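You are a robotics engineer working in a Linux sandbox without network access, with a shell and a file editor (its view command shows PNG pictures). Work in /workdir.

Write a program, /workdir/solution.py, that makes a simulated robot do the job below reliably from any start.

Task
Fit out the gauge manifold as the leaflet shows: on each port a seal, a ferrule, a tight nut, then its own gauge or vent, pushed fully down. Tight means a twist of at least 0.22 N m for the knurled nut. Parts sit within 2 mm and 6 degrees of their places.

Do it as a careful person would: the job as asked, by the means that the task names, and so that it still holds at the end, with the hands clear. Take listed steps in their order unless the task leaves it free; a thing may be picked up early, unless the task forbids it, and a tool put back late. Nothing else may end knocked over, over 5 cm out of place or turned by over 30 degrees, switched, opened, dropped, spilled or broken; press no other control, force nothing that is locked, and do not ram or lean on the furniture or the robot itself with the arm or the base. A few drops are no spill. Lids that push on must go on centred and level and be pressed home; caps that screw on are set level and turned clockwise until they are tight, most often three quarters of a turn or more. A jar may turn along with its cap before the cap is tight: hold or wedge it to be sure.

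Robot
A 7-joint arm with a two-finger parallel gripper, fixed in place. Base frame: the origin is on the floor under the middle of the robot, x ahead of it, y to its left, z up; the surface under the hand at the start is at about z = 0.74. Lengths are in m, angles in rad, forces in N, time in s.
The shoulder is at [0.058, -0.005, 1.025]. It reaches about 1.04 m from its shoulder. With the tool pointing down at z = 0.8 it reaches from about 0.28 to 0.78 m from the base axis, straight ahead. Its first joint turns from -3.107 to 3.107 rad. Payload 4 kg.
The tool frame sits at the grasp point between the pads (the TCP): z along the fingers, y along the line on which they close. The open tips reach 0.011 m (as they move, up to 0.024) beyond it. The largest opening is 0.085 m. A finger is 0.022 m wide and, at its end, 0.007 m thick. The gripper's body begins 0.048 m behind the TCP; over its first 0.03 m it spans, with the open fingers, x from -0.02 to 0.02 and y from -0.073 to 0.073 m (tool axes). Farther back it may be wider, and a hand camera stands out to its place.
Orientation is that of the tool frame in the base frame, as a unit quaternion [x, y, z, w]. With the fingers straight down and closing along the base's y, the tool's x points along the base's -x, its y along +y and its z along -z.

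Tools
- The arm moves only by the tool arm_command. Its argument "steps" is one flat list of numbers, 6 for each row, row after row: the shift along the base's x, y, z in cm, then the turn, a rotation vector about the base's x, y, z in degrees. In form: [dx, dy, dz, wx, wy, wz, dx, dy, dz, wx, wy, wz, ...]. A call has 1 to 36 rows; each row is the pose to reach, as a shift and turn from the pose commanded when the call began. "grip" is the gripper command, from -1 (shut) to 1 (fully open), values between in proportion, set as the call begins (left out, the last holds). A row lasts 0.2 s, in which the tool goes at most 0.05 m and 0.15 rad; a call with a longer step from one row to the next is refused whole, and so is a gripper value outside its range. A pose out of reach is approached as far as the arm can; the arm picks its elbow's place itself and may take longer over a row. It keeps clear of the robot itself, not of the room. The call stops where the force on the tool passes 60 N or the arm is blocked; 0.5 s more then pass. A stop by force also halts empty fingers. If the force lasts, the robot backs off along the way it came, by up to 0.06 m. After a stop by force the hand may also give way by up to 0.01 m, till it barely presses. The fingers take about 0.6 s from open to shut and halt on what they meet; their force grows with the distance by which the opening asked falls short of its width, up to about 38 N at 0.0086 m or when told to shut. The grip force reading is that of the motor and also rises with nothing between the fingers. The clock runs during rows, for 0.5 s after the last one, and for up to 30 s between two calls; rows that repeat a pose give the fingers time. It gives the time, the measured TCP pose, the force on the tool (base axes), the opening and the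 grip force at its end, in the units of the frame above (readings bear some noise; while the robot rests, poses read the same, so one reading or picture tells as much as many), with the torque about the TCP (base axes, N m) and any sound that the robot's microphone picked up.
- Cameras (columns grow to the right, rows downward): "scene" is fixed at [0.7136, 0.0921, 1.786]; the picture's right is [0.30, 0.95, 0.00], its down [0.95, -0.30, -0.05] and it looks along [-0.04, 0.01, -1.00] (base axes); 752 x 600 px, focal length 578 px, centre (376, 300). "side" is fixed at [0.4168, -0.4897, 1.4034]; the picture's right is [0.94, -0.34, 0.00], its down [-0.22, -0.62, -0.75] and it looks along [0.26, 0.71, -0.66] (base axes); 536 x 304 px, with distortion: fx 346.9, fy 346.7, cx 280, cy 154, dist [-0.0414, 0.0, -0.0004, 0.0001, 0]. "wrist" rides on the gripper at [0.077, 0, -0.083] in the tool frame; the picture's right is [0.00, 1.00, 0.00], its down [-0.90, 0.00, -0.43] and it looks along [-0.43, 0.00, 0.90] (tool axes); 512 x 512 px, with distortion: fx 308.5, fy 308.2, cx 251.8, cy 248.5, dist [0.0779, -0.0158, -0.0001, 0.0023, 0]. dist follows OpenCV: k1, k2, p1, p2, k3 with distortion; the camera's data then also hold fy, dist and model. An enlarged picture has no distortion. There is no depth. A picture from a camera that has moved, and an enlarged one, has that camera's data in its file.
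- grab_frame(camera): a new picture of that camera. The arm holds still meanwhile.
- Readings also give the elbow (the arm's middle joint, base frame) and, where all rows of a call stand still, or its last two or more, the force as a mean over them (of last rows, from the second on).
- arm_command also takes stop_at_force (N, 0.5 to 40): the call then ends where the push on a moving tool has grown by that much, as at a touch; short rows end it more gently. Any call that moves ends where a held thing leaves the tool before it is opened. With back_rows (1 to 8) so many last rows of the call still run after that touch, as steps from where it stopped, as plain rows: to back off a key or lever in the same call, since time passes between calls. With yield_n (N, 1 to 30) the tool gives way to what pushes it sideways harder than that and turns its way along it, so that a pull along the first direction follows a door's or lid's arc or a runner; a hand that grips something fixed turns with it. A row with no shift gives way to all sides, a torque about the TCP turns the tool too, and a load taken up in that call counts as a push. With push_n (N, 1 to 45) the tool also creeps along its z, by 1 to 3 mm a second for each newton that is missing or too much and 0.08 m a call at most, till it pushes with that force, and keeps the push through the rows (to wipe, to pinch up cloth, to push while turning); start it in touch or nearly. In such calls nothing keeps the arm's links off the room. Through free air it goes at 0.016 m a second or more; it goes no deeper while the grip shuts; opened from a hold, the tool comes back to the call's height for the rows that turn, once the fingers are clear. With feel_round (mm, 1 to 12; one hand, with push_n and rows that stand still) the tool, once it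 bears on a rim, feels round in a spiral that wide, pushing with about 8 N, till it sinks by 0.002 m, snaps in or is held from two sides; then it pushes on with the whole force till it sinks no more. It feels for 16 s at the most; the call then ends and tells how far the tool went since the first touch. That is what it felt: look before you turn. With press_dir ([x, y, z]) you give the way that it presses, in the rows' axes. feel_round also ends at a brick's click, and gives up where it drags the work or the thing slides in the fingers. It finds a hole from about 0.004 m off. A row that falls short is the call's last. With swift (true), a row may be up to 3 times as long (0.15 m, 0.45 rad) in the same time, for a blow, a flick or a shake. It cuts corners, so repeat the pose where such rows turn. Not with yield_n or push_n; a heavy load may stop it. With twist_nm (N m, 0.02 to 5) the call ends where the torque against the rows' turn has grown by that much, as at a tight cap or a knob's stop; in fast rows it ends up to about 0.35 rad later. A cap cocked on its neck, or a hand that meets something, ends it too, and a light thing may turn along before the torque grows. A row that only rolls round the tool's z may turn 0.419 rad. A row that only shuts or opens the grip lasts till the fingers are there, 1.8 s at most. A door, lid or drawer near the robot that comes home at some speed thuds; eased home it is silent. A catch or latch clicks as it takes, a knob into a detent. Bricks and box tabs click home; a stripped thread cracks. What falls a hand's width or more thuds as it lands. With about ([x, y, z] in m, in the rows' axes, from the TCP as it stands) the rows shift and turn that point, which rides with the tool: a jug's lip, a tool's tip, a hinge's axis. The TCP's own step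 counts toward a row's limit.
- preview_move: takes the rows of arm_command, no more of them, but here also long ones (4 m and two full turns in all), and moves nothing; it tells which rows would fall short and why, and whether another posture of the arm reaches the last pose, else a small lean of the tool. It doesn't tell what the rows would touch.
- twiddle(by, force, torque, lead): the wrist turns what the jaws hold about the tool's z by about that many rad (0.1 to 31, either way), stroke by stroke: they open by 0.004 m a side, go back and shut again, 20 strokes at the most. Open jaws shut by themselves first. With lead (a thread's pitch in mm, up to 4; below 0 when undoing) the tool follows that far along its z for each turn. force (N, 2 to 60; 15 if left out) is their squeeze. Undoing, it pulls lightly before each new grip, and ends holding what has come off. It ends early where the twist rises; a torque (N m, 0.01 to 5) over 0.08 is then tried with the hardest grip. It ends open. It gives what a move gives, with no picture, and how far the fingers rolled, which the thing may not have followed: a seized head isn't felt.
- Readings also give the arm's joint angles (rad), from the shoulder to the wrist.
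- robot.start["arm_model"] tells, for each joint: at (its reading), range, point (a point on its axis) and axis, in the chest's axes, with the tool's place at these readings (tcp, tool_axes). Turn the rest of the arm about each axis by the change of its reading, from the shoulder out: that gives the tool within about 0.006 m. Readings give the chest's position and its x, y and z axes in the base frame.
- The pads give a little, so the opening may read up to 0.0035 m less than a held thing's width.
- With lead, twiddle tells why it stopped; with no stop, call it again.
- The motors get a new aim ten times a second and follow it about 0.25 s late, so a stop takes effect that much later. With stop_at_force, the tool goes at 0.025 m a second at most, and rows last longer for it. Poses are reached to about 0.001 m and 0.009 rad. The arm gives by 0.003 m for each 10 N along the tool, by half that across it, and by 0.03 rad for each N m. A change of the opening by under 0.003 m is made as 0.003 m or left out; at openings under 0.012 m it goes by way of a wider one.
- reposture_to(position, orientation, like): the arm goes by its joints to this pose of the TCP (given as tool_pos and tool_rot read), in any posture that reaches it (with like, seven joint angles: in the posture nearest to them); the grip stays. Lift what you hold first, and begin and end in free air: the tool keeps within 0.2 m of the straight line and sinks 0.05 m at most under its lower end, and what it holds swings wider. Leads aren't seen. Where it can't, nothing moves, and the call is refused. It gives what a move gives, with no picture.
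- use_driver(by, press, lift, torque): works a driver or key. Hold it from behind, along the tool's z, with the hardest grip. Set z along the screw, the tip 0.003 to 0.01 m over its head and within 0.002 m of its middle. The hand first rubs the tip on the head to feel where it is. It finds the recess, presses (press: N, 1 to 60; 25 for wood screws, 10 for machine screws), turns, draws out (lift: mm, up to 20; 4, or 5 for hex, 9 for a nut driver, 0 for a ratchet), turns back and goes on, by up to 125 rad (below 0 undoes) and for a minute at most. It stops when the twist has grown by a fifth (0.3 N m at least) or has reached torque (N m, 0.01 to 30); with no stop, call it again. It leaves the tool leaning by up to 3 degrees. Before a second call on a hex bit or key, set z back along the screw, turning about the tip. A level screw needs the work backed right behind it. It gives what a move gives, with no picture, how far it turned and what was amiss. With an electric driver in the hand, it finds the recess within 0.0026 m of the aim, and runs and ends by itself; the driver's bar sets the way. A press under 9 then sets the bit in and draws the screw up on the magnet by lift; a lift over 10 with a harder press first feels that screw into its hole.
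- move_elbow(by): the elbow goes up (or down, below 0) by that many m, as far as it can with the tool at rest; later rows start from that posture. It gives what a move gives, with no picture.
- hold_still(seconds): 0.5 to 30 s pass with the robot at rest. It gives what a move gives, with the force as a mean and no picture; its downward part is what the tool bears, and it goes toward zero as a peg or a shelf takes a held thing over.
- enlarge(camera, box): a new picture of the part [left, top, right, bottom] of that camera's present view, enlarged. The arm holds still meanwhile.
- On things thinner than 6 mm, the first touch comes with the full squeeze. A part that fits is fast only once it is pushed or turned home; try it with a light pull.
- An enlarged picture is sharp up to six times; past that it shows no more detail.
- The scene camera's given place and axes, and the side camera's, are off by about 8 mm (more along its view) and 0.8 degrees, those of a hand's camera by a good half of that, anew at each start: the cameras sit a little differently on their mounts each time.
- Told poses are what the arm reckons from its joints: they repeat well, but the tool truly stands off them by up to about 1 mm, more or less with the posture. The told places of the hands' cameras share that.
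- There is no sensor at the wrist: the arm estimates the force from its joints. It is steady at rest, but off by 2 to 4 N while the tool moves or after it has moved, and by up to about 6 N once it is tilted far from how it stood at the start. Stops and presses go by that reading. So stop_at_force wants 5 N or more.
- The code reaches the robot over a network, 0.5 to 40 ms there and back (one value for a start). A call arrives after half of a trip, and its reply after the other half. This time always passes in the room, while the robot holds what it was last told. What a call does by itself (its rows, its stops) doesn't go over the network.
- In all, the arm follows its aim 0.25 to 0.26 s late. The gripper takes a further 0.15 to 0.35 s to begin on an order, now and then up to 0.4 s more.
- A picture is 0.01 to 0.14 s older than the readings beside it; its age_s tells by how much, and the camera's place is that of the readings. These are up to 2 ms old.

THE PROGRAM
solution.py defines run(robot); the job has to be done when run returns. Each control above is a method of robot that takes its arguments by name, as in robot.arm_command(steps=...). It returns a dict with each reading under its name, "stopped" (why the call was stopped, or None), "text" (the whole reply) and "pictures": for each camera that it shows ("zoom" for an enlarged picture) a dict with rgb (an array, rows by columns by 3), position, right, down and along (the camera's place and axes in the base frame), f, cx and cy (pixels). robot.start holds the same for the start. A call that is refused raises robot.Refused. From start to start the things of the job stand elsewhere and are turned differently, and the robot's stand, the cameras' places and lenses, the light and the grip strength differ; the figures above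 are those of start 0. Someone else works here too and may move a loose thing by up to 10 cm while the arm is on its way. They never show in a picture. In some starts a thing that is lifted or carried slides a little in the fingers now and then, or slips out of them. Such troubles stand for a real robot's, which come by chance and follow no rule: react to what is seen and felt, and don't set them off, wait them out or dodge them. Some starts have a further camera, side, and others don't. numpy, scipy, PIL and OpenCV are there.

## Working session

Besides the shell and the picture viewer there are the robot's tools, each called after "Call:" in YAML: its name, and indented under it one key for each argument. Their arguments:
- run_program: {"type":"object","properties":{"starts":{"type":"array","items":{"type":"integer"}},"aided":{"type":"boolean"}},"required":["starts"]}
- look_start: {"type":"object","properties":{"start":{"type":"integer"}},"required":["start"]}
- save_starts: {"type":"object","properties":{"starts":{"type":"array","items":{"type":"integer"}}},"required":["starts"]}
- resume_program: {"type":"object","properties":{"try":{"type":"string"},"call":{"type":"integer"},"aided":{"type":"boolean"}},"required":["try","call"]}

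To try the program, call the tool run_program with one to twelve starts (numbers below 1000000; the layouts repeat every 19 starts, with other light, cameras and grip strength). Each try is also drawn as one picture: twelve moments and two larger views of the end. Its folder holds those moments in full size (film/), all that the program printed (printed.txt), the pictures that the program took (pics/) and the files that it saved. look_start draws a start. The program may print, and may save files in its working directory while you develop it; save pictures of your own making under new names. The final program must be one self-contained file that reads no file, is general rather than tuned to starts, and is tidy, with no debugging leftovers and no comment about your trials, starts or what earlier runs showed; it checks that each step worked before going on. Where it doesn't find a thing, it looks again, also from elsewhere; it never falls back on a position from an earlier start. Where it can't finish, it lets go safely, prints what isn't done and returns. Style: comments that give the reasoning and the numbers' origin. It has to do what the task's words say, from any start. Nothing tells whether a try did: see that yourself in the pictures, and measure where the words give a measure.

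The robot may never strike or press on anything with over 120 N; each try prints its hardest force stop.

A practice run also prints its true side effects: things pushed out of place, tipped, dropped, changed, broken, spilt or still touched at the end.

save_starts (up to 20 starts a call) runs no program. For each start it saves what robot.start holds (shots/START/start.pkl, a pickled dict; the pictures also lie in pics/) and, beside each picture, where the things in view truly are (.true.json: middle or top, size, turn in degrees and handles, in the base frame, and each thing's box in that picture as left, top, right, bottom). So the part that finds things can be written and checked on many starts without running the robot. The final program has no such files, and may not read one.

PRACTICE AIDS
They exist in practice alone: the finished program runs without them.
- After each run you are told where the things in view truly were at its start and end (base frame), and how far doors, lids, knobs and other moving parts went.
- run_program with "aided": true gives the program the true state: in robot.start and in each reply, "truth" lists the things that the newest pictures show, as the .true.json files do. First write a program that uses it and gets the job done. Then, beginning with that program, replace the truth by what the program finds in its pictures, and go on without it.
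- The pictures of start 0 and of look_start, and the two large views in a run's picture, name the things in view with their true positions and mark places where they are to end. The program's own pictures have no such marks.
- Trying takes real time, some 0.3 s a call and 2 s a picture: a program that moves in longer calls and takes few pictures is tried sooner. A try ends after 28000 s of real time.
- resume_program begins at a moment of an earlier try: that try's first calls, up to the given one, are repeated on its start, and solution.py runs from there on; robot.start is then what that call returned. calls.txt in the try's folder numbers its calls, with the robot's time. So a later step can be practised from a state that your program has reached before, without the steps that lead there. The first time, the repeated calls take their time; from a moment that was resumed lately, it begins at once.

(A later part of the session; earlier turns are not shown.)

Call:
run_program:
  starts: [215,216,217,218,219,220,221,222,223,224,225,226]
  aided: true

```text
start 215: the program ran to its end; ended at 162 s after 98 calls; force stops 0; side effects: none; picture: runs/082_start215/film.png
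truly, at the start (base frame, m): rubber seal middle [0.689, -0.144, 0.757], turned -88.0 degrees; brass ferrule middle [0.441, 0.326, 0.745], turned -93.0 degrees; thermal gauge middle [0.497, 0.139, 0.794], turned -160.0 degrees; rubber seal middle [0.687, -0.084, 0.757], turned -88.0 degrees; brass ferrule middle [0.529, 0.355, 0.745], turned 4.0 degrees; thermocouple gauge middle [0.457, 0.38, 0.793], turned 127.0 degrees; rubber seal middle [0.629, -0.146, 0.757], turned -88.0 degrees; brass ferrule middle [0.583, 0.217, 0.745], turned 151.0 degrees; cold cathode gauge middle [0.832, 0.526, 0.795], turned 167.0 degrees; rubber seal middle [0.627, -0.086, 0.757], turned -88.0 degrees; brass ferrule middle [0.724, 0.374, 0.745], turned 67.0 degrees; vent fitting middle [0.479, 0.223, 0.786], turned -152.0 degrees; knurled nut middle [0.725, 0.162, 0.749], turned -108.0 degrees; knurled nut middle [0.526, -0.117, 0.749], turned 66.0 degrees; knurled nut middle [0.581, 0.033, 0.749], turned -144.0 degrees; knurled nut middle [0.673, -0.013, 0.749], turned 13.0 degrees
truly, at the end (base frame, m): rubber seal middle [0.635, 0.33, 0.811], turned -78.0 degrees; brass ferrule middle [0.441, 0.326, 0.745], turned -93.0 degrees; thermal gauge middle [0.497, 0.139, 0.794], turned -160.0 degrees; rubber seal middle [0.635, 0.17, 0.811], turned -85.0 degrees; brass ferrule middle [0.529, 0.355, 0.745], turned 4.0 degrees; thermocouple gauge middle [0.457, 0.38, 0.793], turned 127.0 degrees; rubber seal middle [0.635, 0.249, 0.811], turned -82.0 degrees; brass ferrule middle [0.583, 0.217, 0.745], turned 151.0 degrees; cold cathode gauge middle [0.832, 0.526, 0.795], turned 167.0 degrees; rubber seal middle [0.635, 0.09, 0.811], turned -95.0 degrees; brass ferrule middle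 [0.724, 0.374, 0.745], turned 67.0 degrees; vent fitting middle [0.479, 0.223, 0.786], turned -152.0 degrees; knurled nut middle [0.725, 0.162, 0.749], turned -108.0 degrees; knurled nut middle [0.526, -0.117, 0.749], turned 66.0 degrees; knurled nut middle [0.581, 0.033, 0.749], turned -144.0 degrees; knurled nut middle [0.673, -0.013, 0.749], turned 13.0 degrees
Stopped: Refused('it found no way there; nothing moved')
Traceback (most recent call last):
  File "solution.py", line 2111, in run
    stage()
    ~~~~~^^
  File "solution.py", line 2145, in _work
    arm.reposture(Pose(np.array([0.1, 0.4, 1.3]), attitude(1.4, 1.9)))
    ~~~~~~~~~~~~~^^^^^^^^^^^^^^^^^^^^^^^^^^^^^^^^^^^^^^^^^^^^^^^^^^^^^
  File "solution.py", line 1053, in reposture
    self.note(self.robot.reposture_to(position=pose.p.tolist(), like=posture(pose).tolist(),
              ~~~~~~~~~~~~~~~~~~~~~~~^^^^^^^^^^^^^^^^^^^^^^^^^^^^^^^^^^^^^^^^^^^^^^^^^^^^^^^
  File "solution.py", line 2175, in call
    try: o = fn(**kw)
             ~~^^^^^^
Refused: it found no way there; nothing moved
calls 98 wall 183

start 216: the program ran to its end; ended at 164 s after 98 calls; force stops 0; side effects: none; picture: runs/082_start216/film.png
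truly, at the start (base frame, m): rubber seal middle [0.65, -0.107, 0.757], turned -114.0 degrees; brass ferrule middle [0.715, 0.207, 0.745], turned 180.0 degrees; thermal gauge middle [0.686, 0.384, 0.794], turned 75.0 degrees; rubber seal middle [0.675, -0.052, 0.757], turned -114.0 degrees; brass ferrule middle [0.518, 0.18, 0.745], turned 27.0 degrees; thermocouple gauge middle [0.787, 0.623, 0.793], turned -18.0 degrees; rubber seal middle [0.595, -0.082, 0.757], turned -114.0 degrees; brass ferrule middle [0.512, 0.375, 0.745], turned 62.0 degrees; cold cathode gauge middle [0.533, 0.541, 0.795], turned -112.0 degrees; rubber seal middle [0.62, -0.028, 0.757], turned -114.0 degrees; brass ferrule middle [0.449, 0.408, 0.745], turned 38.0 degrees; vent fitting middle [0.603, 0.693, 0.786], turned -112.0 degrees; knurled nut middle [0.463, 0.29, 0.749], turned 151.0 degrees; knurled nut middle [0.506, -0.116, 0.749], turned 151.0 degrees; knurled nut middle [0.56, 0.24, 0.749], turned 19.0 degrees; knurled nut middle [0.474, 0.094, 0.749], turned -164.0 degrees
truly, at the end (base frame, m): rubber seal middle [0.635, 0.38, 0.811], turned -79.0 degrees; brass ferrule middle [0.715, 0.207, 0.745], turned 180.0 degrees; thermal gauge middle [0.686, 0.384, 0.794], turned 75.0 degrees; rubber seal middle [0.635, 0.219, 0.811], turned -103.0 degrees; brass ferrule middle [0.518, 0.18, 0.745], turned 27.0 degrees; thermocouple gauge middle [0.787, 0.623, 0.793], turned -18.0 degrees; rubber seal middle [0.635, 0.3, 0.811], turned -79.0 degrees; brass ferrule middle [0.512, 0.375, 0.745], turned 62.0 degrees; cold cathode gauge middle [0.533, 0.541, 0.795], turned -112.0 degrees; brass ferrule middle [0.449, 0.408, 0.745], turned 38.0 degrees; vent fitting middle [0.603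, 0.693, 0.786], turned -112.0 degrees; knurled nut middle [0.463, 0.29, 0.749], turned 151.0 degrees; knurled nut middle [0.506, -0.116, 0.749], turned 151.0 degrees; knurled nut middle [0.56, 0.24, 0.749], turned 19.0 degrees; knurled nut middle [0.474, 0.094, 0.749], turned -164.0 degrees; gauge holder middle [0.614, 0.526, 0.754], turned -80.0 degrees
Stopped: Refused('it found no way there; nothing moved')
Traceback (most recent call last):
  File "solution.py", line 2111, in run
    stage()
    ~~~~~^^
  File "solution.py", line 2145, in _work
    arm.reposture(Pose(np.array([0.1, 0.4, 1.3]), attitude(1.4, 1.9)))
    ~~~~~~~~~~~~~^^^^^^^^^^^^^^^^^^^^^^^^^^^^^^^^^^^^^^^^^^^^^^^^^^^^^
  File "solution.py", line 1053, in reposture
    self.note(self.robot.reposture_to(position=pose.p.tolist(), like=posture(pose).tolist(),
              ~~~~~~~~~~~~~~~~~~~~~~~^^^^^^^^^^^^^^^^^^^^^^^^^^^^^^^^^^^^^^^^^^^^^^^^^^^^^^^
  File "solution.py", line 2175, in call
    try: o = fn(**kw)
             ~~^^^^^^
Refused: it found no way there; nothing moved
calls 98 wall 176

start 217: the program ran to its end; ended at 159 s after 98 calls; force stops 0; side effects: none; picture: runs/082_start217/film.png
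truly, at the start (base frame, m): rubber seal middle [0.303, -0.507, 0.757], turned -164.0 degrees; brass ferrule middle [0.618, -0.319, 0.745], turned 78.0 degrees; thermal gauge middle [0.44, -0.12, 0.794], turned -170.0 degrees; rubber seal middle [0.361, -0.491, 0.757], turned -164.0 degrees; brass ferrule middle [0.603, 0.015, 0.745], turned 28.0 degrees; thermocouple gauge middle [0.726, -0.164, 0.793], turned -10.0 degrees; rubber seal middle [0.287, -0.45, 0.757], turned -164.0 degrees; brass ferrule middle [0.695, -0.282, 0.745], turned -15.0 degrees; cold cathode gauge middle [0.701, 0.109, 0.795], turned 66.0 degrees; rubber seal middle [0.345, -0.433, 0.757], turned -164.0 degrees; brass ferrule middle [0.863, 0.033, 0.745], turned 115.0 degrees; vent fitting middle [0.645, 0.05, 0.786], turned -56.0 degrees; knurled nut middle [0.515, -0.049, 0.749], turned -58.0 degrees; knurled nut middle [0.516, -0.438, 0.749], turned 34.0 degrees; knurled nut middle [0.248, -0.284, 0.749], turned 166.0 degrees; knurled nut middle [0.512, -0.237, 0.749], turned -92.0 degrees
truly, at the end (base frame, m): rubber seal middle [0.647, -0.18, 0.811], turned -120.0 degrees; brass ferrule middle [0.618, -0.319, 0.745], turned 78.0 degrees; thermal gauge middle [0.44, -0.12, 0.794], turned -170.0 degrees; rubber seal middle [0.534, -0.294, 0.811], turned -139.0 degrees; brass ferrule middle [0.603, 0.015, 0.745], turned 28.0 degrees; thermocouple gauge middle [0.726, -0.164, 0.793], turned -10.0 degrees; rubber seal middle [0.591, -0.236, 0.811], turned -136.0 degrees; brass ferrule middle [0.695, -0.282, 0.745], turned -15.0 degrees; cold cathode gauge middle [0.701, 0.109, 0.795], turned 66.0 degrees; rubber seal middle [0.478, -0.35, 0.811], turned -151.0 degrees; brass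 ferrule middle [0.863, 0.033, 0.745], turned 115.0 degrees; vent fitting middle [0.645, 0.05, 0.786], turned -56.0 degrees; knurled nut middle [0.515, -0.049, 0.749], turned -58.0 degrees; knurled nut middle [0.516, -0.438, 0.749], turned 34.0 degrees; knurled nut middle [0.248, -0.284, 0.749], turned 166.0 degrees; knurled nut middle [0.512, -0.237, 0.749], turned -92.0 degrees
Stopped: Refused('it found no way there; nothing moved')
Traceback (most recent call last):
  File "solution.py", line 2111, in run
    stage()
    ~~~~~^^
  File "solution.py", line 2145, in _work
    arm.reposture(Pose(np.array([0.1, 0.4, 1.3]), attitude(1.4, 1.9)))
    ~~~~~~~~~~~~~^^^^^^^^^^^^^^^^^^^^^^^^^^^^^^^^^^^^^^^^^^^^^^^^^^^^^
  File "solution.py", line 1053, in reposture
    self.note(self.robot.reposture_to(position=pose.p.tolist(), like=posture(pose).tolist(),
              ~~~~~~~~~~~~~~~~~~~~~~~^^^^^^^^^^^^^^^^^^^^^^^^^^^^^^^^^^^^^^^^^^^^^^^^^^^^^^^
  File "solution.py", line 2175, in call
    try: o = fn(**kw)
             ~~^^^^^^
Refused: it found no way there; nothing moved
calls 98 wall 173

start 218: the program ran to its end; ended at 163 s after 98 calls; force stops 0; side effects: none; picture: runs/082_start218/film.png
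truly, at the start (base frame, m): rubber seal middle [0.732, -0.23, 0.757], turned -77.0 degrees; brass ferrule middle [0.6, 0.012, 0.745], turned -89.0 degrees; thermal gauge middle [0.693, 0.35, 0.794], turned -173.0 degrees; rubber seal middle [0.719, -0.171, 0.757], turned -77.0 degrees; brass ferrule middle [0.754, 0.298, 0.745], turned 123.0 degrees; thermocouple gauge middle [0.493, 0.288, 0.793], turned -170.0 degrees; rubber seal middle [0.674, -0.243, 0.757], turned -77.0 degrees; brass ferrule middle [0.768, 0.156, 0.745], turned -41.0 degrees; cold cathode gauge middle [0.869, 0.441, 0.795], turned -90.0 degrees; rubber seal middle [0.66, -0.185, 0.757], turned -77.0 degrees; brass ferrule middle [0.631, 0.287, 0.745], turned -85.0 degrees; vent fitting middle [0.598, 0.372, 0.786], turned 10.0 degrees; knurled nut middle [0.546, 0.016, 0.749], turned 11.0 degrees; knurled nut middle [0.507, -0.142, 0.749], turned 40.0 degrees; knurled nut middle [0.562, -0.058, 0.749], turned 20.0 degrees; knurled nut middle [0.755, -0.063, 0.749], turned -35.0 degrees
truly, at the end (base frame, m): rubber seal middle [0.685, 0.15, 0.811], turned -81.0 degrees; brass ferrule middle [0.6, 0.012, 0.745], turned -89.0 degrees; thermal gauge middle [0.693, 0.35, 0.794], turned -173.0 degrees; rubber seal middle [0.685, -0.01, 0.811], turned -80.0 degrees; brass ferrule middle [0.754, 0.298, 0.745], turned 123.0 degrees; thermocouple gauge middle [0.493, 0.288, 0.793], turned -170.0 degrees; rubber seal middle [0.685, 0.23, 0.811], turned -82.0 degrees; brass ferrule middle [0.768, 0.156, 0.745], turned -41.0 degrees; cold cathode gauge middle [0.869, 0.441, 0.795], turned -90.0 degrees; rubber seal middle [0.685, 0.07, 0.811], turned -81.0 degrees; brass ferrule middle [0.631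, 0.287, 0.745], turned -85.0 degrees; vent fitting middle [0.598, 0.372, 0.786], turned 10.0 degrees; knurled nut middle [0.546, 0.016, 0.749], turned 11.0 degrees; knurled nut middle [0.507, -0.142, 0.749], turned 40.0 degrees; knurled nut middle [0.562, -0.058, 0.749], turned 20.0 degrees; knurled nut middle [0.755, -0.063, 0.749], turned -35.0 degrees
Stopped: Refused('it found no way there; nothing moved')
Traceback (most recent call last):
  File "solution.py", line 2111, in run
    stage()
    ~~~~~^^
  File "solution.py", line 2145, in _work
    arm.reposture(Pose(np.array([0.1, 0.4, 1.3]), attitude(1.4, 1.9)))
    ~~~~~~~~~~~~~^^^^^^^^^^^^^^^^^^^^^^^^^^^^^^^^^^^^^^^^^^^^^^^^^^^^^
  File "solution.py", line 1053, in reposture
    self.note(self.robot.reposture_to(position=pose.p.tolist(), like=posture(pose).tolist(),
              ~~~~~~~~~~~~~~~~~~~~~~~^^^^^^^^^^^^^^^^^^^^^^^^^^^^^^^^^^^^^^^^^^^^^^^^^^^^^^^
  File "solution.py", line 2175, in call
    try: o = fn(**kw)
             ~~^^^^^^
Refused: it found no way there; nothing moved
calls 98 wall 176

start 219: the program ran to its end; ended at 164 s after 98 calls; force stops 0; side effects: none; picture: runs/082_start219/film.png
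truly, at the start (base frame, m): rubber seal middle [0.674, -0.267, 0.757], turned -77.0 degrees; brass ferrule middle [0.53, 0.326, 0.745], turned 81.0 degrees; thermal gauge middle [0.758, 0.217, 0.794], turned 149.0 degrees; rubber seal middle [0.66, -0.209, 0.757], turned -77.0 degrees; brass ferrule middle [0.596, 0.066, 0.745], turned 21.0 degrees; thermocouple gauge middle [0.476, 0.046, 0.793], turned 165.0 degrees; rubber seal middle [0.616, -0.281, 0.757], turned -77.0 degrees; brass ferrule middle [0.77, 0.057, 0.745], turned -173.0 degrees; cold cathode gauge middle [0.56, 0.138, 0.795], turned 76.0 degrees; rubber seal middle [0.602, -0.223, 0.757], turned -77.0 degrees; brass ferrule middle [0.821, 0.427, 0.745], turned -154.0 degrees; vent fitting middle [0.821, 0.364, 0.786], turned 72.0 degrees; knurled nut middle [0.548, -0.07, 0.749], turned 34.0 degrees; knurled nut middle [0.582, 0.239, 0.749], turned -29.0 degrees; knurled nut middle [0.805, -0.32, 0.749], turned 141.0 degrees; knurled nut middle [0.497, -0.186, 0.749], turned 109.0 degrees
truly, at the end (base frame, m): rubber seal middle [0.685, 0.1, 0.811], turned -78.0 degrees; brass ferrule middle [0.53, 0.326, 0.745], turned 81.0 degrees; thermal gauge middle [0.758, 0.217, 0.794], turned 149.0 degrees; rubber seal middle [0.685, -0.06, 0.811], turned -79.0 degrees; brass ferrule middle [0.596, 0.066, 0.745], turned 21.0 degrees; thermocouple gauge middle [0.476, 0.046, 0.793], turned 165.0 degrees; rubber seal middle [0.685, 0.18, 0.811], turned -78.0 degrees; brass ferrule middle [0.77, 0.057, 0.745], turned -173.0 degrees; cold cathode gauge middle [0.56, 0.138, 0.795], turned 76.0 degrees; rubber seal middle [0.685, 0.02, 0.811], turned -79.0 degrees; brass ferrule middle [0.821, 0.427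, 0.745], turned -154.0 degrees; vent fitting middle [0.821, 0.364, 0.786], turned 72.0 degrees; knurled nut middle [0.548, -0.07, 0.749], turned 34.0 degrees; knurled nut middle [0.582, 0.239, 0.749], turned -29.0 degrees; knurled nut middle [0.805, -0.32, 0.749], turned 141.0 degrees; knurled nut middle [0.497, -0.186, 0.749], turned 109.0 degrees
Stopped: Refused('it found no way there; nothing moved')
Traceback (most recent call last):
  File "solution.py", line 2111, in run
    stage()
    ~~~~~^^
  File "solution.py", line 2145, in _work
    arm.reposture(Pose(np.array([0.1, 0.4, 1.3]), attitude(1.4, 1.9)))
    ~~~~~~~~~~~~~^^^^^^^^^^^^^^^^^^^^^^^^^^^^^^^^^^^^^^^^^^^^^^^^^^^^^
  File "solution.py", line 1053, in reposture
    self.note(self.robot.reposture_to(position=pose.p.tolist(), like=posture(pose).tolist(),
              ~~~~~~~~~~~~~~~~~~~~~~~^^^^^^^^^^^^^^^^^^^^^^^^^^^^^^^^^^^^^^^^^^^^^^^^^^^^^^^
  File "solution.py", line 2175, in call
    try: o = fn(**kw)
             ~~^^^^^^
Refused: it found no way there; nothing moved
calls 98 wall 174

start 220: the program ran to its end; ended at 150 s after 92 calls; force stops 0; side effects: none; picture: runs/082_start220/film.png
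truly, at the start (base frame, m): rubber seal middle [0.642, -0.217, 0.757], turned -93.0 degrees; brass ferrule middle [0.629, 0.117, 0.745], turned -102.0 degrees; thermal gauge middle [0.659, 0.309, 0.794], turned 102.0 degrees; rubber seal middle [0.644, -0.157, 0.757], turned -93.0 degrees; brass ferrule middle [0.489, 0.114, 0.745], turned 121.0 degrees; thermocouple gauge middle [0.489, 0.478, 0.793], turned 53.0 degrees; rubber seal middle [0.582, -0.214, 0.757], turned -93.0 degrees; brass ferrule middle [0.396, 0.302, 0.745], turned 70.0 degrees; cold cathode gauge middle [0.458, 0.312, 0.795], turned -94.0 degrees; rubber seal middle [0.585, -0.154, 0.757], turned -93.0 degrees; brass ferrule middle [0.466, -0.004, 0.745], turned 132.0 degrees; vent fitting middle [0.785, 0.376, 0.786], turned 1.0 degrees; knurled nut middle [0.52, -0.074, 0.749], turned -10.0 degrees; knurled nut middle [0.564, 0.292, 0.749], turned 34.0 degrees; knurled nut middle [0.481, 0.246, 0.749], turned -174.0 degrees; knurled nut middle [0.481, -0.185, 0.749], turned -20.0 degrees
truly, at the end (base frame, m): rubber seal middle [0.585, 0.23, 0.811], turned -80.0 degrees; brass ferrule middle [0.629, 0.117, 0.745], turned -102.0 degrees; thermal gauge middle [0.659, 0.309, 0.794], turned 102.0 degrees; rubber seal middle [0.585, 0.07, 0.811], turned -92.0 degrees; brass ferrule middle [0.489, 0.114, 0.745], turned 121.0 degrees; thermocouple gauge middle [0.489, 0.478, 0.793], turned 53.0 degrees; rubber seal middle [0.588, -0.119, 0.745], turned -140.0 degrees; brass ferrule middle [0.396, 0.302, 0.745], turned 70.0 degrees; cold cathode gauge middle [0.458, 0.312, 0.795], turned -94.0 degrees; rubber seal middle [0.585, -0.01, 0.811], turned -86.0 degrees; brass ferrule middle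 [0.466, -0.004, 0.745], turned 132.0 degrees; vent fitting middle [0.785, 0.376, 0.786], turned 1.0 degrees; knurled nut middle [0.52, -0.074, 0.749], turned -10.0 degrees; knurled nut middle [0.564, 0.292, 0.749], turned 34.0 degrees; knurled nut middle [0.481, 0.246, 0.749], turned -174.0 degrees; knurled nut middle [0.481, -0.185, 0.749], turned -20.0 degrees
Stopped: Refused('it found no way there; nothing moved')
Traceback (most recent call last):
  File "solution.py", line 2111, in run
    stage()
    ~~~~~^^
  File "solution.py", line 2145, in _work
    arm.reposture(Pose(np.array([0.1, 0.4, 1.3]), attitude(1.4, 1.9)))
    ~~~~~~~~~~~~~^^^^^^^^^^^^^^^^^^^^^^^^^^^^^^^^^^^^^^^^^^^^^^^^^^^^^
  File "solution.py", line 1053, in reposture
    self.note(self.robot.reposture_to(position=pose.p.tolist(), like=posture(pose).tolist(),
              ~~~~~~~~~~~~~~~~~~~~~~~^^^^^^^^^^^^^^^^^^^^^^^^^^^^^^^^^^^^^^^^^^^^^^^^^^^^^^^
  File "solution.py", line 2175, in call
    try: o = fn(**kw)
             ~~^^^^^^
Refused: it found no way there; nothing moved
calls 92 wall 160

start 221: the program ran to its end; ended at 161 s after 98 calls; force stops 0; side effects: none; picture: runs/082_start221/film.png
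truly, at the start (base frame, m): rubber seal middle [0.729, -0.082, 0.757], turned -74.0 degrees; brass ferrule middle [0.543, 0.226, 0.745], turned -26.0 degrees; thermal gauge middle [0.397, 0.525, 0.76], turned -121.0 degrees; rubber seal middle [0.712, -0.024, 0.757], turned -74.0 degrees; brass ferrule middle [0.695, 0.172, 0.745], turned 153.0 degrees; thermocouple gauge middle [0.373, 0.459, 0.793], turned -63.0 degrees; rubber seal middle [0.671, -0.098, 0.757], turned -74.0 degrees; brass ferrule middle [0.667, 0.41, 0.745], turned 112.0 degrees; cold cathode gauge middle [0.476, 0.417, 0.765], turned -116.0 degrees; rubber seal middle [0.655, -0.04, 0.757], turned -74.0 degrees; brass ferrule middle [0.455, 0.185, 0.745], turned 35.0 degrees; vent fitting middle [0.343, 0.621, 0.754], turned -162.0 degrees; knurled nut middle [0.517, 0.043, 0.749], turned -105.0 degrees; knurled nut middle [0.411, 0.349, 0.749], turned -148.0 degrees; knurled nut middle [0.651, 0.094, 0.749], turned -177.0 degrees; knurled nut middle [0.436, -0.048, 0.749], turned -61.0 degrees
truly, at the end (base frame, m): rubber seal middle [0.585, 0.38, 0.811], turned -60.0 degrees; brass ferrule middle [0.543, 0.226, 0.745], turned -26.0 degrees; thermal gauge middle [0.397, 0.525, 0.76], turned -121.0 degrees; rubber seal middle [0.585, 0.14, 0.811], turned -67.0 degrees; brass ferrule middle [0.695, 0.172, 0.745], turned 153.0 degrees; thermocouple gauge middle [0.373, 0.459, 0.793], turned -63.0 degrees; rubber seal middle [0.585, 0.3, 0.811], turned -73.0 degrees; brass ferrule middle [0.667, 0.41, 0.745], turned 112.0 degrees; cold cathode gauge middle [0.476, 0.417, 0.765], turned -116.0 degrees; rubber seal middle [0.585, 0.22, 0.811], turned -68.0 degrees; brass ferrule middle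 [0.455, 0.185, 0.745], turned 35.0 degrees; vent fitting middle [0.343, 0.621, 0.754], turned -162.0 degrees; knurled nut middle [0.517, 0.043, 0.749], turned -105.0 degrees; knurled nut middle [0.411, 0.349, 0.749], turned -148.0 degrees; knurled nut middle [0.651, 0.094, 0.749], turned -177.0 degrees; knurled nut middle [0.436, -0.048, 0.749], turned -61.0 degrees
Stopped: Refused('it found no way there; nothing moved')
Traceback (most recent call last):
  File "solution.py", line 2111, in run
    stage()
    ~~~~~^^
  File "solution.py", line 2145, in _work
    arm.reposture(Pose(np.array([0.1, 0.4, 1.3]), attitude(1.4, 1.9)))
    ~~~~~~~~~~~~~^^^^^^^^^^^^^^^^^^^^^^^^^^^^^^^^^^^^^^^^^^^^^^^^^^^^^
  File "solution.py", line 1053, in reposture
    self.note(self.robot.reposture_to(position=pose.p.tolist(), like=posture(pose).tolist(),
              ~~~~~~~~~~~~~~~~~~~~~~~^^^^^^^^^^^^^^^^^^^^^^^^^^^^^^^^^^^^^^^^^^^^^^^^^^^^^^^
  File "solution.py", line 2175, in call
    try: o = fn(**kw)
             ~~^^^^^^
Refused: it found no way there; nothing moved
calls 98 wall 177

start 222: the program ran to its end; ended at 163 s after 98 calls; force stops 0; side effects: none; picture: runs/082_start222/film.png
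truly, at the start (base frame, m): rubber seal middle [0.734, -0.182, 0.757], turned -113.0 degrees; brass ferrule middle [0.585, 0.008, 0.745], turned -151.0 degrees; thermal gauge middle [0.589, 0.123, 0.794], turned 118.0 degrees; rubber seal middle [0.758, -0.127, 0.757], turned -113.0 degrees; brass ferrule middle [0.773, 0.216, 0.745], turned -120.0 degrees; thermocouple gauge middle [0.571, 0.254, 0.793], turned 16.0 degrees; rubber seal middle [0.679, -0.159, 0.757], turned -113.0 degrees; brass ferrule middle [0.526, 0.128, 0.745], turned -133.0 degrees; cold cathode gauge middle [0.776, 0.462, 0.795], turned -6.0 degrees; rubber seal middle [0.702, -0.104, 0.757], turned -113.0 degrees; brass ferrule middle [0.549, 0.479, 0.745], turned -141.0 degrees; vent fitting middle [0.576, 0.41, 0.786], turned 172.0 degrees; knurled nut middle [0.767, 0.321, 0.749], turned 138.0 degrees; knurled nut middle [0.771, 0.005, 0.749], turned -141.0 degrees; knurled nut middle [0.56, -0.064, 0.749], turned -141.0 degrees; knurled nut middle [0.75, 0.11, 0.749], turned -48.0 degrees
truly, at the end (base frame, m): rubber seal middle [0.685, 0.279, 0.811], turned -78.0 degrees; brass ferrule middle [0.585, 0.008, 0.745], turned -151.0 degrees; thermal gauge middle [0.589, 0.123, 0.794], turned 118.0 degrees; rubber seal middle [0.685, 0.12, 0.811], turned -100.0 degrees; brass ferrule middle [0.773, 0.216, 0.745], turned -120.0 degrees; thermocouple gauge middle [0.571, 0.254, 0.793], turned 16.0 degrees; rubber seal middle [0.685, 0.2, 0.811], turned -91.0 degrees; brass ferrule middle [0.526, 0.128, 0.745], turned -133.0 degrees; cold cathode gauge middle [0.776, 0.462, 0.795], turned -6.0 degrees; rubber seal middle [0.685, 0.04, 0.811], turned -99.0 degrees; brass ferrule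 middle [0.549, 0.479, 0.745], turned -141.0 degrees; vent fitting middle [0.576, 0.41, 0.786], turned 172.0 degrees; knurled nut middle [0.767, 0.321, 0.749], turned 138.0 degrees; knurled nut middle [0.771, 0.005, 0.749], turned -141.0 degrees; knurled nut middle [0.56, -0.064, 0.749], turned -141.0 degrees; knurled nut middle [0.75, 0.11, 0.749], turned -48.0 degrees
Stopped: Refused('it found no way there; nothing moved')
Traceback (most recent call last):
  File "solution.py", line 2111, in run
    stage()
    ~~~~~^^
  File "solution.py", line 2145, in _work
    arm.reposture(Pose(np.array([0.1, 0.4, 1.3]), attitude(1.4, 1.9)))
    ~~~~~~~~~~~~~^^^^^^^^^^^^^^^^^^^^^^^^^^^^^^^^^^^^^^^^^^^^^^^^^^^^^
  File "solution.py", line 1053, in reposture
    self.note(self.robot.reposture_to(position=pose.p.tolist(), like=posture(pose).tolist(),
              ~~~~~~~~~~~~~~~~~~~~~~~^^^^^^^^^^^^^^^^^^^^^^^^^^^^^^^^^^^^^^^^^^^^^^^^^^^^^^^
  File "solution.py", line 2175, in call
    try: o = fn(**kw)
             ~~^^^^^^
Refused: it found no way there; nothing moved
calls 98 wall 176

start 223: the program ran to its end; ended at 158 s after 98 calls; force stops 0; side effects: none; picture: runs/082_start223/film.png
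truly, at the start (base frame, m): rubber seal middle [0.627, -0.187, 0.757], turned -93.0 degrees; brass ferrule middle [0.568, 0.089, 0.745], turned 124.0 degrees; thermal gauge middle [0.545, 0.254, 0.794], turned -43.0 degrees; rubber seal middle [0.63, -0.127, 0.757], turned -93.0 degrees; brass ferrule middle [0.519, 0.056, 0.745], turned 5.0 degrees; thermocouple gauge middle [0.558, 0.423, 0.793], turned -57.0 degrees; rubber seal middle [0.567, -0.184, 0.757], turned -93.0 degrees; brass ferrule middle [0.581, 0.349, 0.745], turned -104.0 degrees; cold cathode gauge middle [0.749, 0.149, 0.795], turned -83.0 degrees; rubber seal middle [0.57, -0.124, 0.757], turned -93.0 degrees; brass ferrule middle [0.854, 0.237, 0.745], turned -164.0 degrees; vent fitting middle [0.639, 0.261, 0.786], turned 131.0 degrees; knurled nut middle [0.493, -0.151, 0.749], turned 15.0 degrees; knurled nut middle [0.47, -0.275, 0.749], turned 122.0 degrees; knurled nut middle [0.75, -0.144, 0.749], turned 36.0 degrees; knurled nut middle [0.561, -0.261, 0.749], turned -123.0 degrees
truly, at the end (base frame, m): rubber seal middle [0.685, 0.1, 0.811], turned -106.0 degrees; brass ferrule middle [0.568, 0.089, 0.745], turned 124.0 degrees; thermal gauge middle [0.545, 0.254, 0.794], turned -43.0 degrees; rubber seal middle [0.685, 0.02, 0.811], turned -93.0 degrees; brass ferrule middle [0.519, 0.056, 0.745], turned 5.0 degrees; thermocouple gauge middle [0.558, 0.423, 0.793], turned -57.0 degrees; rubber seal middle [0.685, 0.18, 0.811], turned -104.0 degrees; brass ferrule middle [0.581, 0.349, 0.745], turned -104.0 degrees; cold cathode gauge middle [0.749, 0.149, 0.795], turned -83.0 degrees; brass ferrule middle [0.854, 0.237, 0.745], turned -164.0 degrees; vent fitting middle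 [0.639, 0.261, 0.786], turned 131.0 degrees; knurled nut middle [0.493, -0.151, 0.749], turned 15.0 degrees; knurled nut middle [0.47, -0.275, 0.749], turned 122.0 degrees; knurled nut middle [0.75, -0.144, 0.749], turned 36.0 degrees; knurled nut middle [0.561, -0.261, 0.749], turned -123.0 degrees; gauge holder middle [0.695, 0.36, 0.754], turned -90.0 degrees
Stopped: Refused('it found no way there; nothing moved')
Traceback (most recent call last):
  File "solution.py", line 2111, in run
    stage()
    ~~~~~^^
  File "solution.py", line 2145, in _work
    arm.reposture(Pose(np.array([0.1, 0.4, 1.3]), attitude(1.4, 1.9)))
    ~~~~~~~~~~~~~^^^^^^^^^^^^^^^^^^^^^^^^^^^^^^^^^^^^^^^^^^^^^^^^^^^^^
  File "solution.py", line 1053, in reposture
    self.note(self.robot.reposture_to(position=pose.p.tolist(), like=posture(pose).tolist(),
              ~~~~~~~~~~~~~~~~~~~~~~~^^^^^^^^^^^^^^^^^^^^^^^^^^^^^^^^^^^^^^^^^^^^^^^^^^^^^^^
  File "solution.py", line 2175, in call
    try: o = fn(**kw)
             ~~^^^^^^
Refused: it found no way there; nothing moved
calls 98 wall 187

start 224: the program ran to its end; ended at 161 s after 98 calls; force stops 0; side effects: none; picture: runs/082_start224/film.png
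truly, at the start (base frame, m): rubber seal middle [0.727, -0.2, 0.757], turned -99.0 degrees; brass ferrule middle [0.55, -0.07, 0.745], turned -33.0 degrees; thermal gauge middle [0.64, 0.527, 0.794], turned -82.0 degrees; rubber seal middle [0.736, -0.141, 0.757], turned -99.0 degrees; brass ferrule middle [0.563, 0.079, 0.745], turned -140.0 degrees; thermocouple gauge middle [0.576, 0.234, 0.793], turned -18.0 degrees; rubber seal middle [0.668, -0.191, 0.757], turned -99.0 degrees; brass ferrule middle [0.766, 0.221, 0.745], turned 42.0 degrees; cold cathode gauge middle [0.755, 0.302, 0.795], turned -104.0 degrees; rubber seal middle [0.677, -0.132, 0.757], turned -99.0 degrees; brass ferrule middle [0.483, 0.323, 0.745], turned -24.0 degrees; vent fitting middle [0.495, 0.424, 0.786], turned 6.0 degrees; knurled nut middle [0.461, -0.043, 0.749], turned 99.0 degrees; knurled nut middle [0.633, 0.099, 0.749], turned -66.0 degrees; knurled nut middle [0.553, -0.154, 0.749], turned 163.0 degrees; knurled nut middle [0.566, 0.001, 0.749], turned -30.0 degrees
truly, at the end (base frame, m): rubber seal middle [0.685, 0.229, 0.811], turned -87.0 degrees; brass ferrule middle [0.55, -0.07, 0.745], turned -33.0 degrees; thermal gauge middle [0.64, 0.527, 0.794], turned -82.0 degrees; rubber seal middle [0.685, -0.01, 0.811], turned -99.0 degrees; brass ferrule middle [0.563, 0.079, 0.745], turned -140.0 degrees; thermocouple gauge middle [0.576, 0.234, 0.793], turned -18.0 degrees; rubber seal middle [0.685, 0.147, 0.814], turned -95.0 degrees; brass ferrule middle [0.766, 0.221, 0.745], turned 42.0 degrees; cold cathode gauge middle [0.755, 0.302, 0.795], turned -104.0 degrees; rubber seal middle [0.685, 0.069, 0.811], turned -100.0 degrees; brass ferrule middle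 [0.483, 0.323, 0.745], turned -24.0 degrees; vent fitting middle [0.495, 0.424, 0.786], turned 6.0 degrees; knurled nut middle [0.461, -0.043, 0.749], turned 99.0 degrees; knurled nut middle [0.633, 0.099, 0.749], turned -66.0 degrees; knurled nut middle [0.553, -0.154, 0.749], turned 163.0 degrees; knurled nut middle [0.566, 0.001, 0.749], turned -30.0 degrees
Stopped: Refused('it found no way there; nothing moved')
Traceback (most recent call last):
  File "solution.py", line 2111, in run
    stage()
    ~~~~~^^
  File "solution.py", line 2145, in _work
    arm.reposture(Pose(np.array([0.1, 0.4, 1.3]), attitude(1.4, 1.9)))
    ~~~~~~~~~~~~~^^^^^^^^^^^^^^^^^^^^^^^^^^^^^^^^^^^^^^^^^^^^^^^^^^^^^
  File "solution.py", line 1053, in reposture
    self.note(self.robot.reposture_to(position=pose.p.tolist(), like=posture(pose).tolist(),
              ~~~~~~~~~~~~~~~~~~~~~~~^^^^^^^^^^^^^^^^^^^^^^^^^^^^^^^^^^^^^^^^^^^^^^^^^^^^^^^
  File "solution.py", line 2175, in call
    try: o = fn(**kw)
             ~~^^^^^^
Refused: it found no way there; nothing moved
calls 98 wall 180

start 225: the program ran to its end; ended at 159 s after 98 calls; force stops 0; side effects: none; picture: runs/082_start225/film.png
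truly, at the start (base frame, m): rubber seal middle [0.665, -0.076, 0.757], turned -58.0 degrees; brass ferrule middle [0.416, 0.224, 0.745], turned 170.0 degrees; thermal gauge middle [0.473, 0.514, 0.794], turned -101.0 degrees; rubber seal middle [0.633, -0.025, 0.757], turned -58.0 degrees; brass ferrule middle [0.684, 0.231, 0.745], turned 63.0 degrees; thermocouple gauge middle [0.544, 0.392, 0.793], turned 31.0 degrees; rubber seal middle [0.614, -0.108, 0.757], turned -58.0 degrees; brass ferrule middle [0.572, 0.231, 0.745], turned 33.0 degrees; cold cathode gauge middle [0.531, 0.313, 0.795], turned 143.0 degrees; rubber seal middle [0.582, -0.057, 0.757], turned -58.0 degrees; brass ferrule middle [0.464, 0.267, 0.745], turned 166.0 degrees; vent fitting middle [0.591, 0.636, 0.786], turned -7.0 degrees; knurled nut middle [0.484, 0.087, 0.749], turned 70.0 degrees; knurled nut middle [0.549, 0.148, 0.749], turned -99.0 degrees; knurled nut middle [0.468, -0.142, 0.749], turned -74.0 degrees; knurled nut middle [0.501, -0.05, 0.749], turned 3.0 degrees
truly, at the end (base frame, m): rubber seal middle [0.633, 0.17, 0.814], turned -62.0 degrees; brass ferrule middle [0.416, 0.224, 0.745], turned 170.0 degrees; thermal gauge middle [0.473, 0.514, 0.794], turned -101.0 degrees; rubber seal middle [0.635, 0.33, 0.811], turned -60.0 degrees; brass ferrule middle [0.684, 0.231, 0.745], turned 63.0 degrees; thermocouple gauge middle [0.544, 0.392, 0.793], turned 31.0 degrees; rubber seal middle [0.635, 0.25, 0.813], turned -62.0 degrees; brass ferrule middle [0.572, 0.231, 0.745], turned 33.0 degrees; cold cathode gauge middle [0.531, 0.313, 0.795], turned 143.0 degrees; rubber seal middle [0.635, 0.089, 0.811], turned -62.0 degrees; brass ferrule middle [0.464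, 0.267, 0.745], turned 166.0 degrees; vent fitting middle [0.591, 0.636, 0.786], turned -7.0 degrees; knurled nut middle [0.484, 0.087, 0.749], turned 70.0 degrees; knurled nut middle [0.549, 0.148, 0.749], turned -99.0 degrees; knurled nut middle [0.468, -0.142, 0.749], turned -74.0 degrees; knurled nut middle [0.501, -0.05, 0.749], turned 3.0 degrees
Stopped: Refused('it found no way there; nothing moved')
Traceback (most recent call last):
  File "solution.py", line 2111, in run
    stage()
    ~~~~~^^
  File "solution.py", line 2145, in _work
    arm.reposture(Pose(np.array([0.1, 0.4, 1.3]), attitude(1.4, 1.9)))
    ~~~~~~~~~~~~~^^^^^^^^^^^^^^^^^^^^^^^^^^^^^^^^^^^^^^^^^^^^^^^^^^^^^
  File "solution.py", line 1053, in reposture
    self.note(self.robot.reposture_to(position=pose.p.tolist(), like=posture(pose).tolist(),
              ~~~~~~~~~~~~~~~~~~~~~~~^^^^^^^^^^^^^^^^^^^^^^^^^^^^^^^^^^^^^^^^^^^^^^^^^^^^^^^
  File "solution.py", line 2175, in call
    try: o = fn(**kw)
             ~~^^^^^^
Refused: it found no way there; nothing moved
calls 98 wall 177

start 226: the program ran to its end; ended at 160 s after 98 calls; force stops 0; side effects: none; picture: runs/082_start226/film.png
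truly, at the start (base frame, m): rubber seal middle [0.618, -0.231, 0.757], turned -76.0 degrees; brass ferrule middle [0.533, 0.052, 0.745], turned -138.0 degrees; thermal gauge middle [0.483, 0.49, 0.794], turned 121.0 degrees; rubber seal middle [0.603, -0.172, 0.757], turned -76.0 degrees; brass ferrule middle [0.678, 0.031, 0.745], turned -115.0 degrees; thermocouple gauge middle [0.667, 0.264, 0.793], turned 170.0 degrees; rubber seal middle [0.559, -0.245, 0.757], turned -76.0 degrees; brass ferrule middle [0.651, 0.107, 0.745], turned -83.0 degrees; cold cathode gauge middle [0.386, 0.378, 0.795], turned 75.0 degrees; rubber seal middle [0.545, -0.187, 0.757], turned -76.0 degrees; brass ferrule middle [0.444, -0.05, 0.745], turned -47.0 degrees; vent fitting middle [0.442, 0.145, 0.786], turned -105.0 degrees; knurled nut middle [0.407, -0.122, 0.749], turned -1.0 degrees; knurled nut middle [0.675, 0.201, 0.749], turned 51.0 degrees; knurled nut middle [0.76, -0.244, 0.749], turned 58.0 degrees; knurled nut middle [0.502, -0.322, 0.749], turned 78.0 degrees
truly, at the end (base frame, m): rubber seal middle [0.585, 0.02, 0.811], turned -80.0 degrees; brass ferrule middle [0.533, 0.052, 0.745], turned -138.0 degrees; thermal gauge middle [0.483, 0.49, 0.794], turned 121.0 degrees; rubber seal middle [0.585, 0.18, 0.811], turned -79.0 degrees; brass ferrule middle [0.678, 0.031, 0.745], turned -115.0 degrees; thermocouple gauge middle [0.667, 0.264, 0.793], turned 170.0 degrees; rubber seal middle [0.585, 0.1, 0.811], turned -84.0 degrees; brass ferrule middle [0.651, 0.107, 0.745], turned -83.0 degrees; cold cathode gauge middle [0.386, 0.378, 0.795], turned 75.0 degrees; rubber seal middle [0.585, -0.06, 0.811], turned -77.0 degrees; brass ferrule middle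 [0.444, -0.05, 0.745], turned -47.0 degrees; vent fitting middle [0.442, 0.145, 0.786], turned -105.0 degrees; knurled nut middle [0.407, -0.122, 0.749], turned -1.0 degrees; knurled nut middle [0.675, 0.201, 0.749], turned 51.0 degrees; knurled nut middle [0.76, -0.244, 0.749], turned 58.0 degrees; knurled nut middle [0.502, -0.322, 0.749], turned 78.0 degrees
Stopped: Refused('it found no way there; nothing moved')
Traceback (most recent call last):
  File "solution.py", line 2111, in run
    stage()
    ~~~~~^^
  File "solution.py", line 2145, in _work
    arm.reposture(Pose(np.array([0.1, 0.4, 1.3]), attitude(1.4, 1.9)))
    ~~~~~~~~~~~~~^^^^^^^^^^^^^^^^^^^^^^^^^^^^^^^^^^^^^^^^^^^^^^^^^^^^^
  File "solution.py", line 1053, in reposture
    self.note(self.robot.reposture_to(position=pose.p.tolist(), like=posture(pose).tolist(),
              ~~~~~~~~~~~~~~~~~~~~~~~^^^^^^^^^^^^^^^^^^^^^^^^^^^^^^^^^^^^^^^^^^^^^^^^^^^^^^^
  File "solution.py", line 2175, in call
    try: o = fn(**kw)
             ~~^^^^^^
Refused: it found no way there; nothing moved
calls 98 wall 181
```

```bash
cd /workdir; ls; cp dev/solution_081.py /tmp/final_081.py; grep -h DROP runs/082_start*/log.txt | head -60; cat dev/src/x25.py
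```

```text
dev
pics
runs
shots
solution.py
start0
v
[47] DROP (8, [36]) [-0.2  1.  -0.2] [(0.811, 0)]
[64] DROP (13, [3.5, 36]) [-0.9 -0.9  0.3] [(0.811, 0)]
[80] DROP (13, [36]) [1.1 1.3 0.2] [(0.811, 0)]
[97] DROP (8, [3.5, 36]) [-1.6  0.7 -0.3] [(0.811, 0)]
[47] DROP (13, [36]) [ 1.5  0.4 -0. ] [(0.811, 0)]
[63] DROP (8, [36]) [-0.5  1.2  0.3] [(0.811, 0)]
[80] DROP (8, [3.5, 36]) [-0.2  1.4 -0.3] [(0.811, 0)]
[97] DROP (13, [3.5, 36]) [ 0.4  1.4 -0.1] [(0.811, 0)]
[47] DROP (8, [36]) [ 1.3 -0.6 -0.3] [(0.811, 0)]
[64] DROP (13, [3.5, 36]) [-0.9  0.5  0.3] [(0.811, 0)]
[81] DROP (8, [3.5, 36]) [-0.8  1.4 -0.2] [(0.811, 0)]
[97] DROP (13, [36]) [ 0.3 -1.3 -0.4] [(0.811, 0)]
[47] DROP (13, [36]) [-0.8  0.2  0.6] [(0.811, 0)]
[64] DROP (8, [3.5, 36]) [ 1.8 -0.7  0.1] [(0.811, 0)]
[80] DROP (8, [36]) [ 1.2 -1.   0.3] [(0.811, 0)]
[97] DROP (13, [3.5, 36]) [1.2 0.3 0.3] [(0.811, 0)]
[48] DROP (8, [3.5, 36]) [1.3 0.8 0.1] [(0.811, 0)]
[65] DROP (13, [3.5, 36]) [-0.7  0.9 -0.6] [(0.811, 0)]
[81] DROP (13, [36]) [0.8 1.6 0.4] [(0.811, 0)]
[97] DROP (8, [36]) [-1.3 -0.4 -0.1] [(0.811, 0)]
[47] DROP (13, [36]) [-1.  -0.5 -0.1] [(0.811, 0)]
[64] DROP (8, [3.5, 36]) [ 1.  -0.9  0.4] [(0.811, 0)]
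[91] DROP (8, [36]) [-1.6  0.5 -0.1] [(0.811, 0)]
[47] DROP (13, [36]) [1.1 1.4 0.2] [(0.811, 0)]
[64] DROP (8, [3.5, 36]) [-0.6 -0.8  0.1] [(0.811, 0)]
[81] DROP (13, [3.5, 36]) [-1.1  0.2  0.3] [(0.811, 0)]
[97] DROP (8, [36]) [ 0.9 -0.2 -0.2] [(0.811, 0)]
[48] DROP (8, [3.5, 36]) [1.3 0.  0.6] [(0.811, 0)]
[64] DROP (8, [36]) [-1.3 -0.7 -0. ] [(0.811, 0)]
[81] DROP (13, [3.5, 36]) [ 0.9 -0.5  0.6] [(0.811, 0)]
[97] DROP (13, [36]) [ 1.3 -0.1  0.2] [(0.811, 0)]
[47] DROP (13, [36]) [-0.5  1.3  0.9] [(0.811, 0)]
[64] DROP (8, [3.5, 36]) [-0.5  1.7 -0. ] [(0.811, 0)]
[81] DROP (13, [3.5, 36]) [-0.1 -1.5  0.3] [(0.811, 0)]
[97] DROP (8, [36]) [1.  0.6 0.1] [(0.811, 0)]
[47] DROP (8, [36]) [ 1.6 -0.3 -0.4] [(0.811, 0)]
[63] DROP (13, [36]) [0.9 1.1 0.2] [(0.811, 0)]
[80] DROP (8, [3.5, 36]) [ 0.2  1.3 -0. ] [(0.814, 35)]
[97] DROP (13, [3.5, 36]) [-0.4  1.7  0.1] [(0.811, 0)]
[48] DROP (8, [3.5, 36]) [-0.3  1.3 -0.1] [(0.811, 0)]
[64] DROP (13, [36]) [-1.5 -0.7 -0.2] [(0.814, 22)]
[81] DROP (13, [3.5, 36]) [ 1.6  0.3 -0.3] [(0.813, 13)]
[97] DROP (8, [36]) [ 1.3 -0.4  0.1] [(0.811, 0)]
[47] DROP (13, [36]) [0.9 1.2 0.3] [(0.811, 0)]
[64] DROP (8, [3.5, 36]) [ 1.1 -0.4 -0.1] [(0.811, 0)]
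[81] DROP (13, [3.5, 36]) [ 1.3  0.8 -0.4] [(0.811, 0)]
[97] DROP (8, [36]) [ 1.3  0.6 -0.5] [(0.811, 0)]
def _work(f):
    global OFFSET, SEAL_DROP
    arm = f.arm
    rng = np.random.default_rng(int(f.robot.start['pictures']['scene']['rgb'].sum()))
    f.find_bench(); any(f.calibrate() for _ in range(3)); f.survey(); bench = f.bench
    def let_go():
        f.err = (arm.pose.p - f.goal.p) @ arm.pose.R
        for w in f.widths: arm.grip(arm.width + w * MM if w < 12 else w * MM)
        f.held = None; f.withdraw()
    f.let_go = let_go
    descend = f.descend
    def _descend(goal, *a, **k):
        f.goal = goal; return descend(goal, *a, **k)
    f.descend = _descend
    for port, v in zip(range(4), rng.permutation(len(VARIANTS)).tolist() * 4):
        drop, f.widths = VARIANTS[v]; SEAL_DROP = drop * MM
        a = rng.uniform(0, 2 * np.pi); OFFSET = np.array([np.cos(a), np.sin(a), 0]) * SIZE * MM
        try:
            f.take(SEAL, f.seat(SEAL, port), [port]); f.put(port)
        except Trouble as t:
            log('TROUBLE', t); f.recover(False); continue
        home = Pose.level(bench.ports[port] + UP * SEAT[SEAL])
        f.view_from(home(UP * 0.004), 0.19, 0, 20); view = arm.look(home(UP * 0.004), 0.04)
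        log('DROP', VARIANTS[v], ((OFFSET + f.err) * 1000).round(1), [(t['centre'][2], t['tilt']) for t in REC.last.get('truth') or [] if 'rubber seal' in t['name'] and gap(np.array(t['centre']), home.p) < 0.02])
    f.done = {(s, p) for p, ss in enumerate(STEPS) for s in ss}
    f.bench = None
    arm.reposture(Pose(np.array([0.1, 0.4, 1.3]), attitude(1.4, 1.9)))
Fitter.work = _work
```

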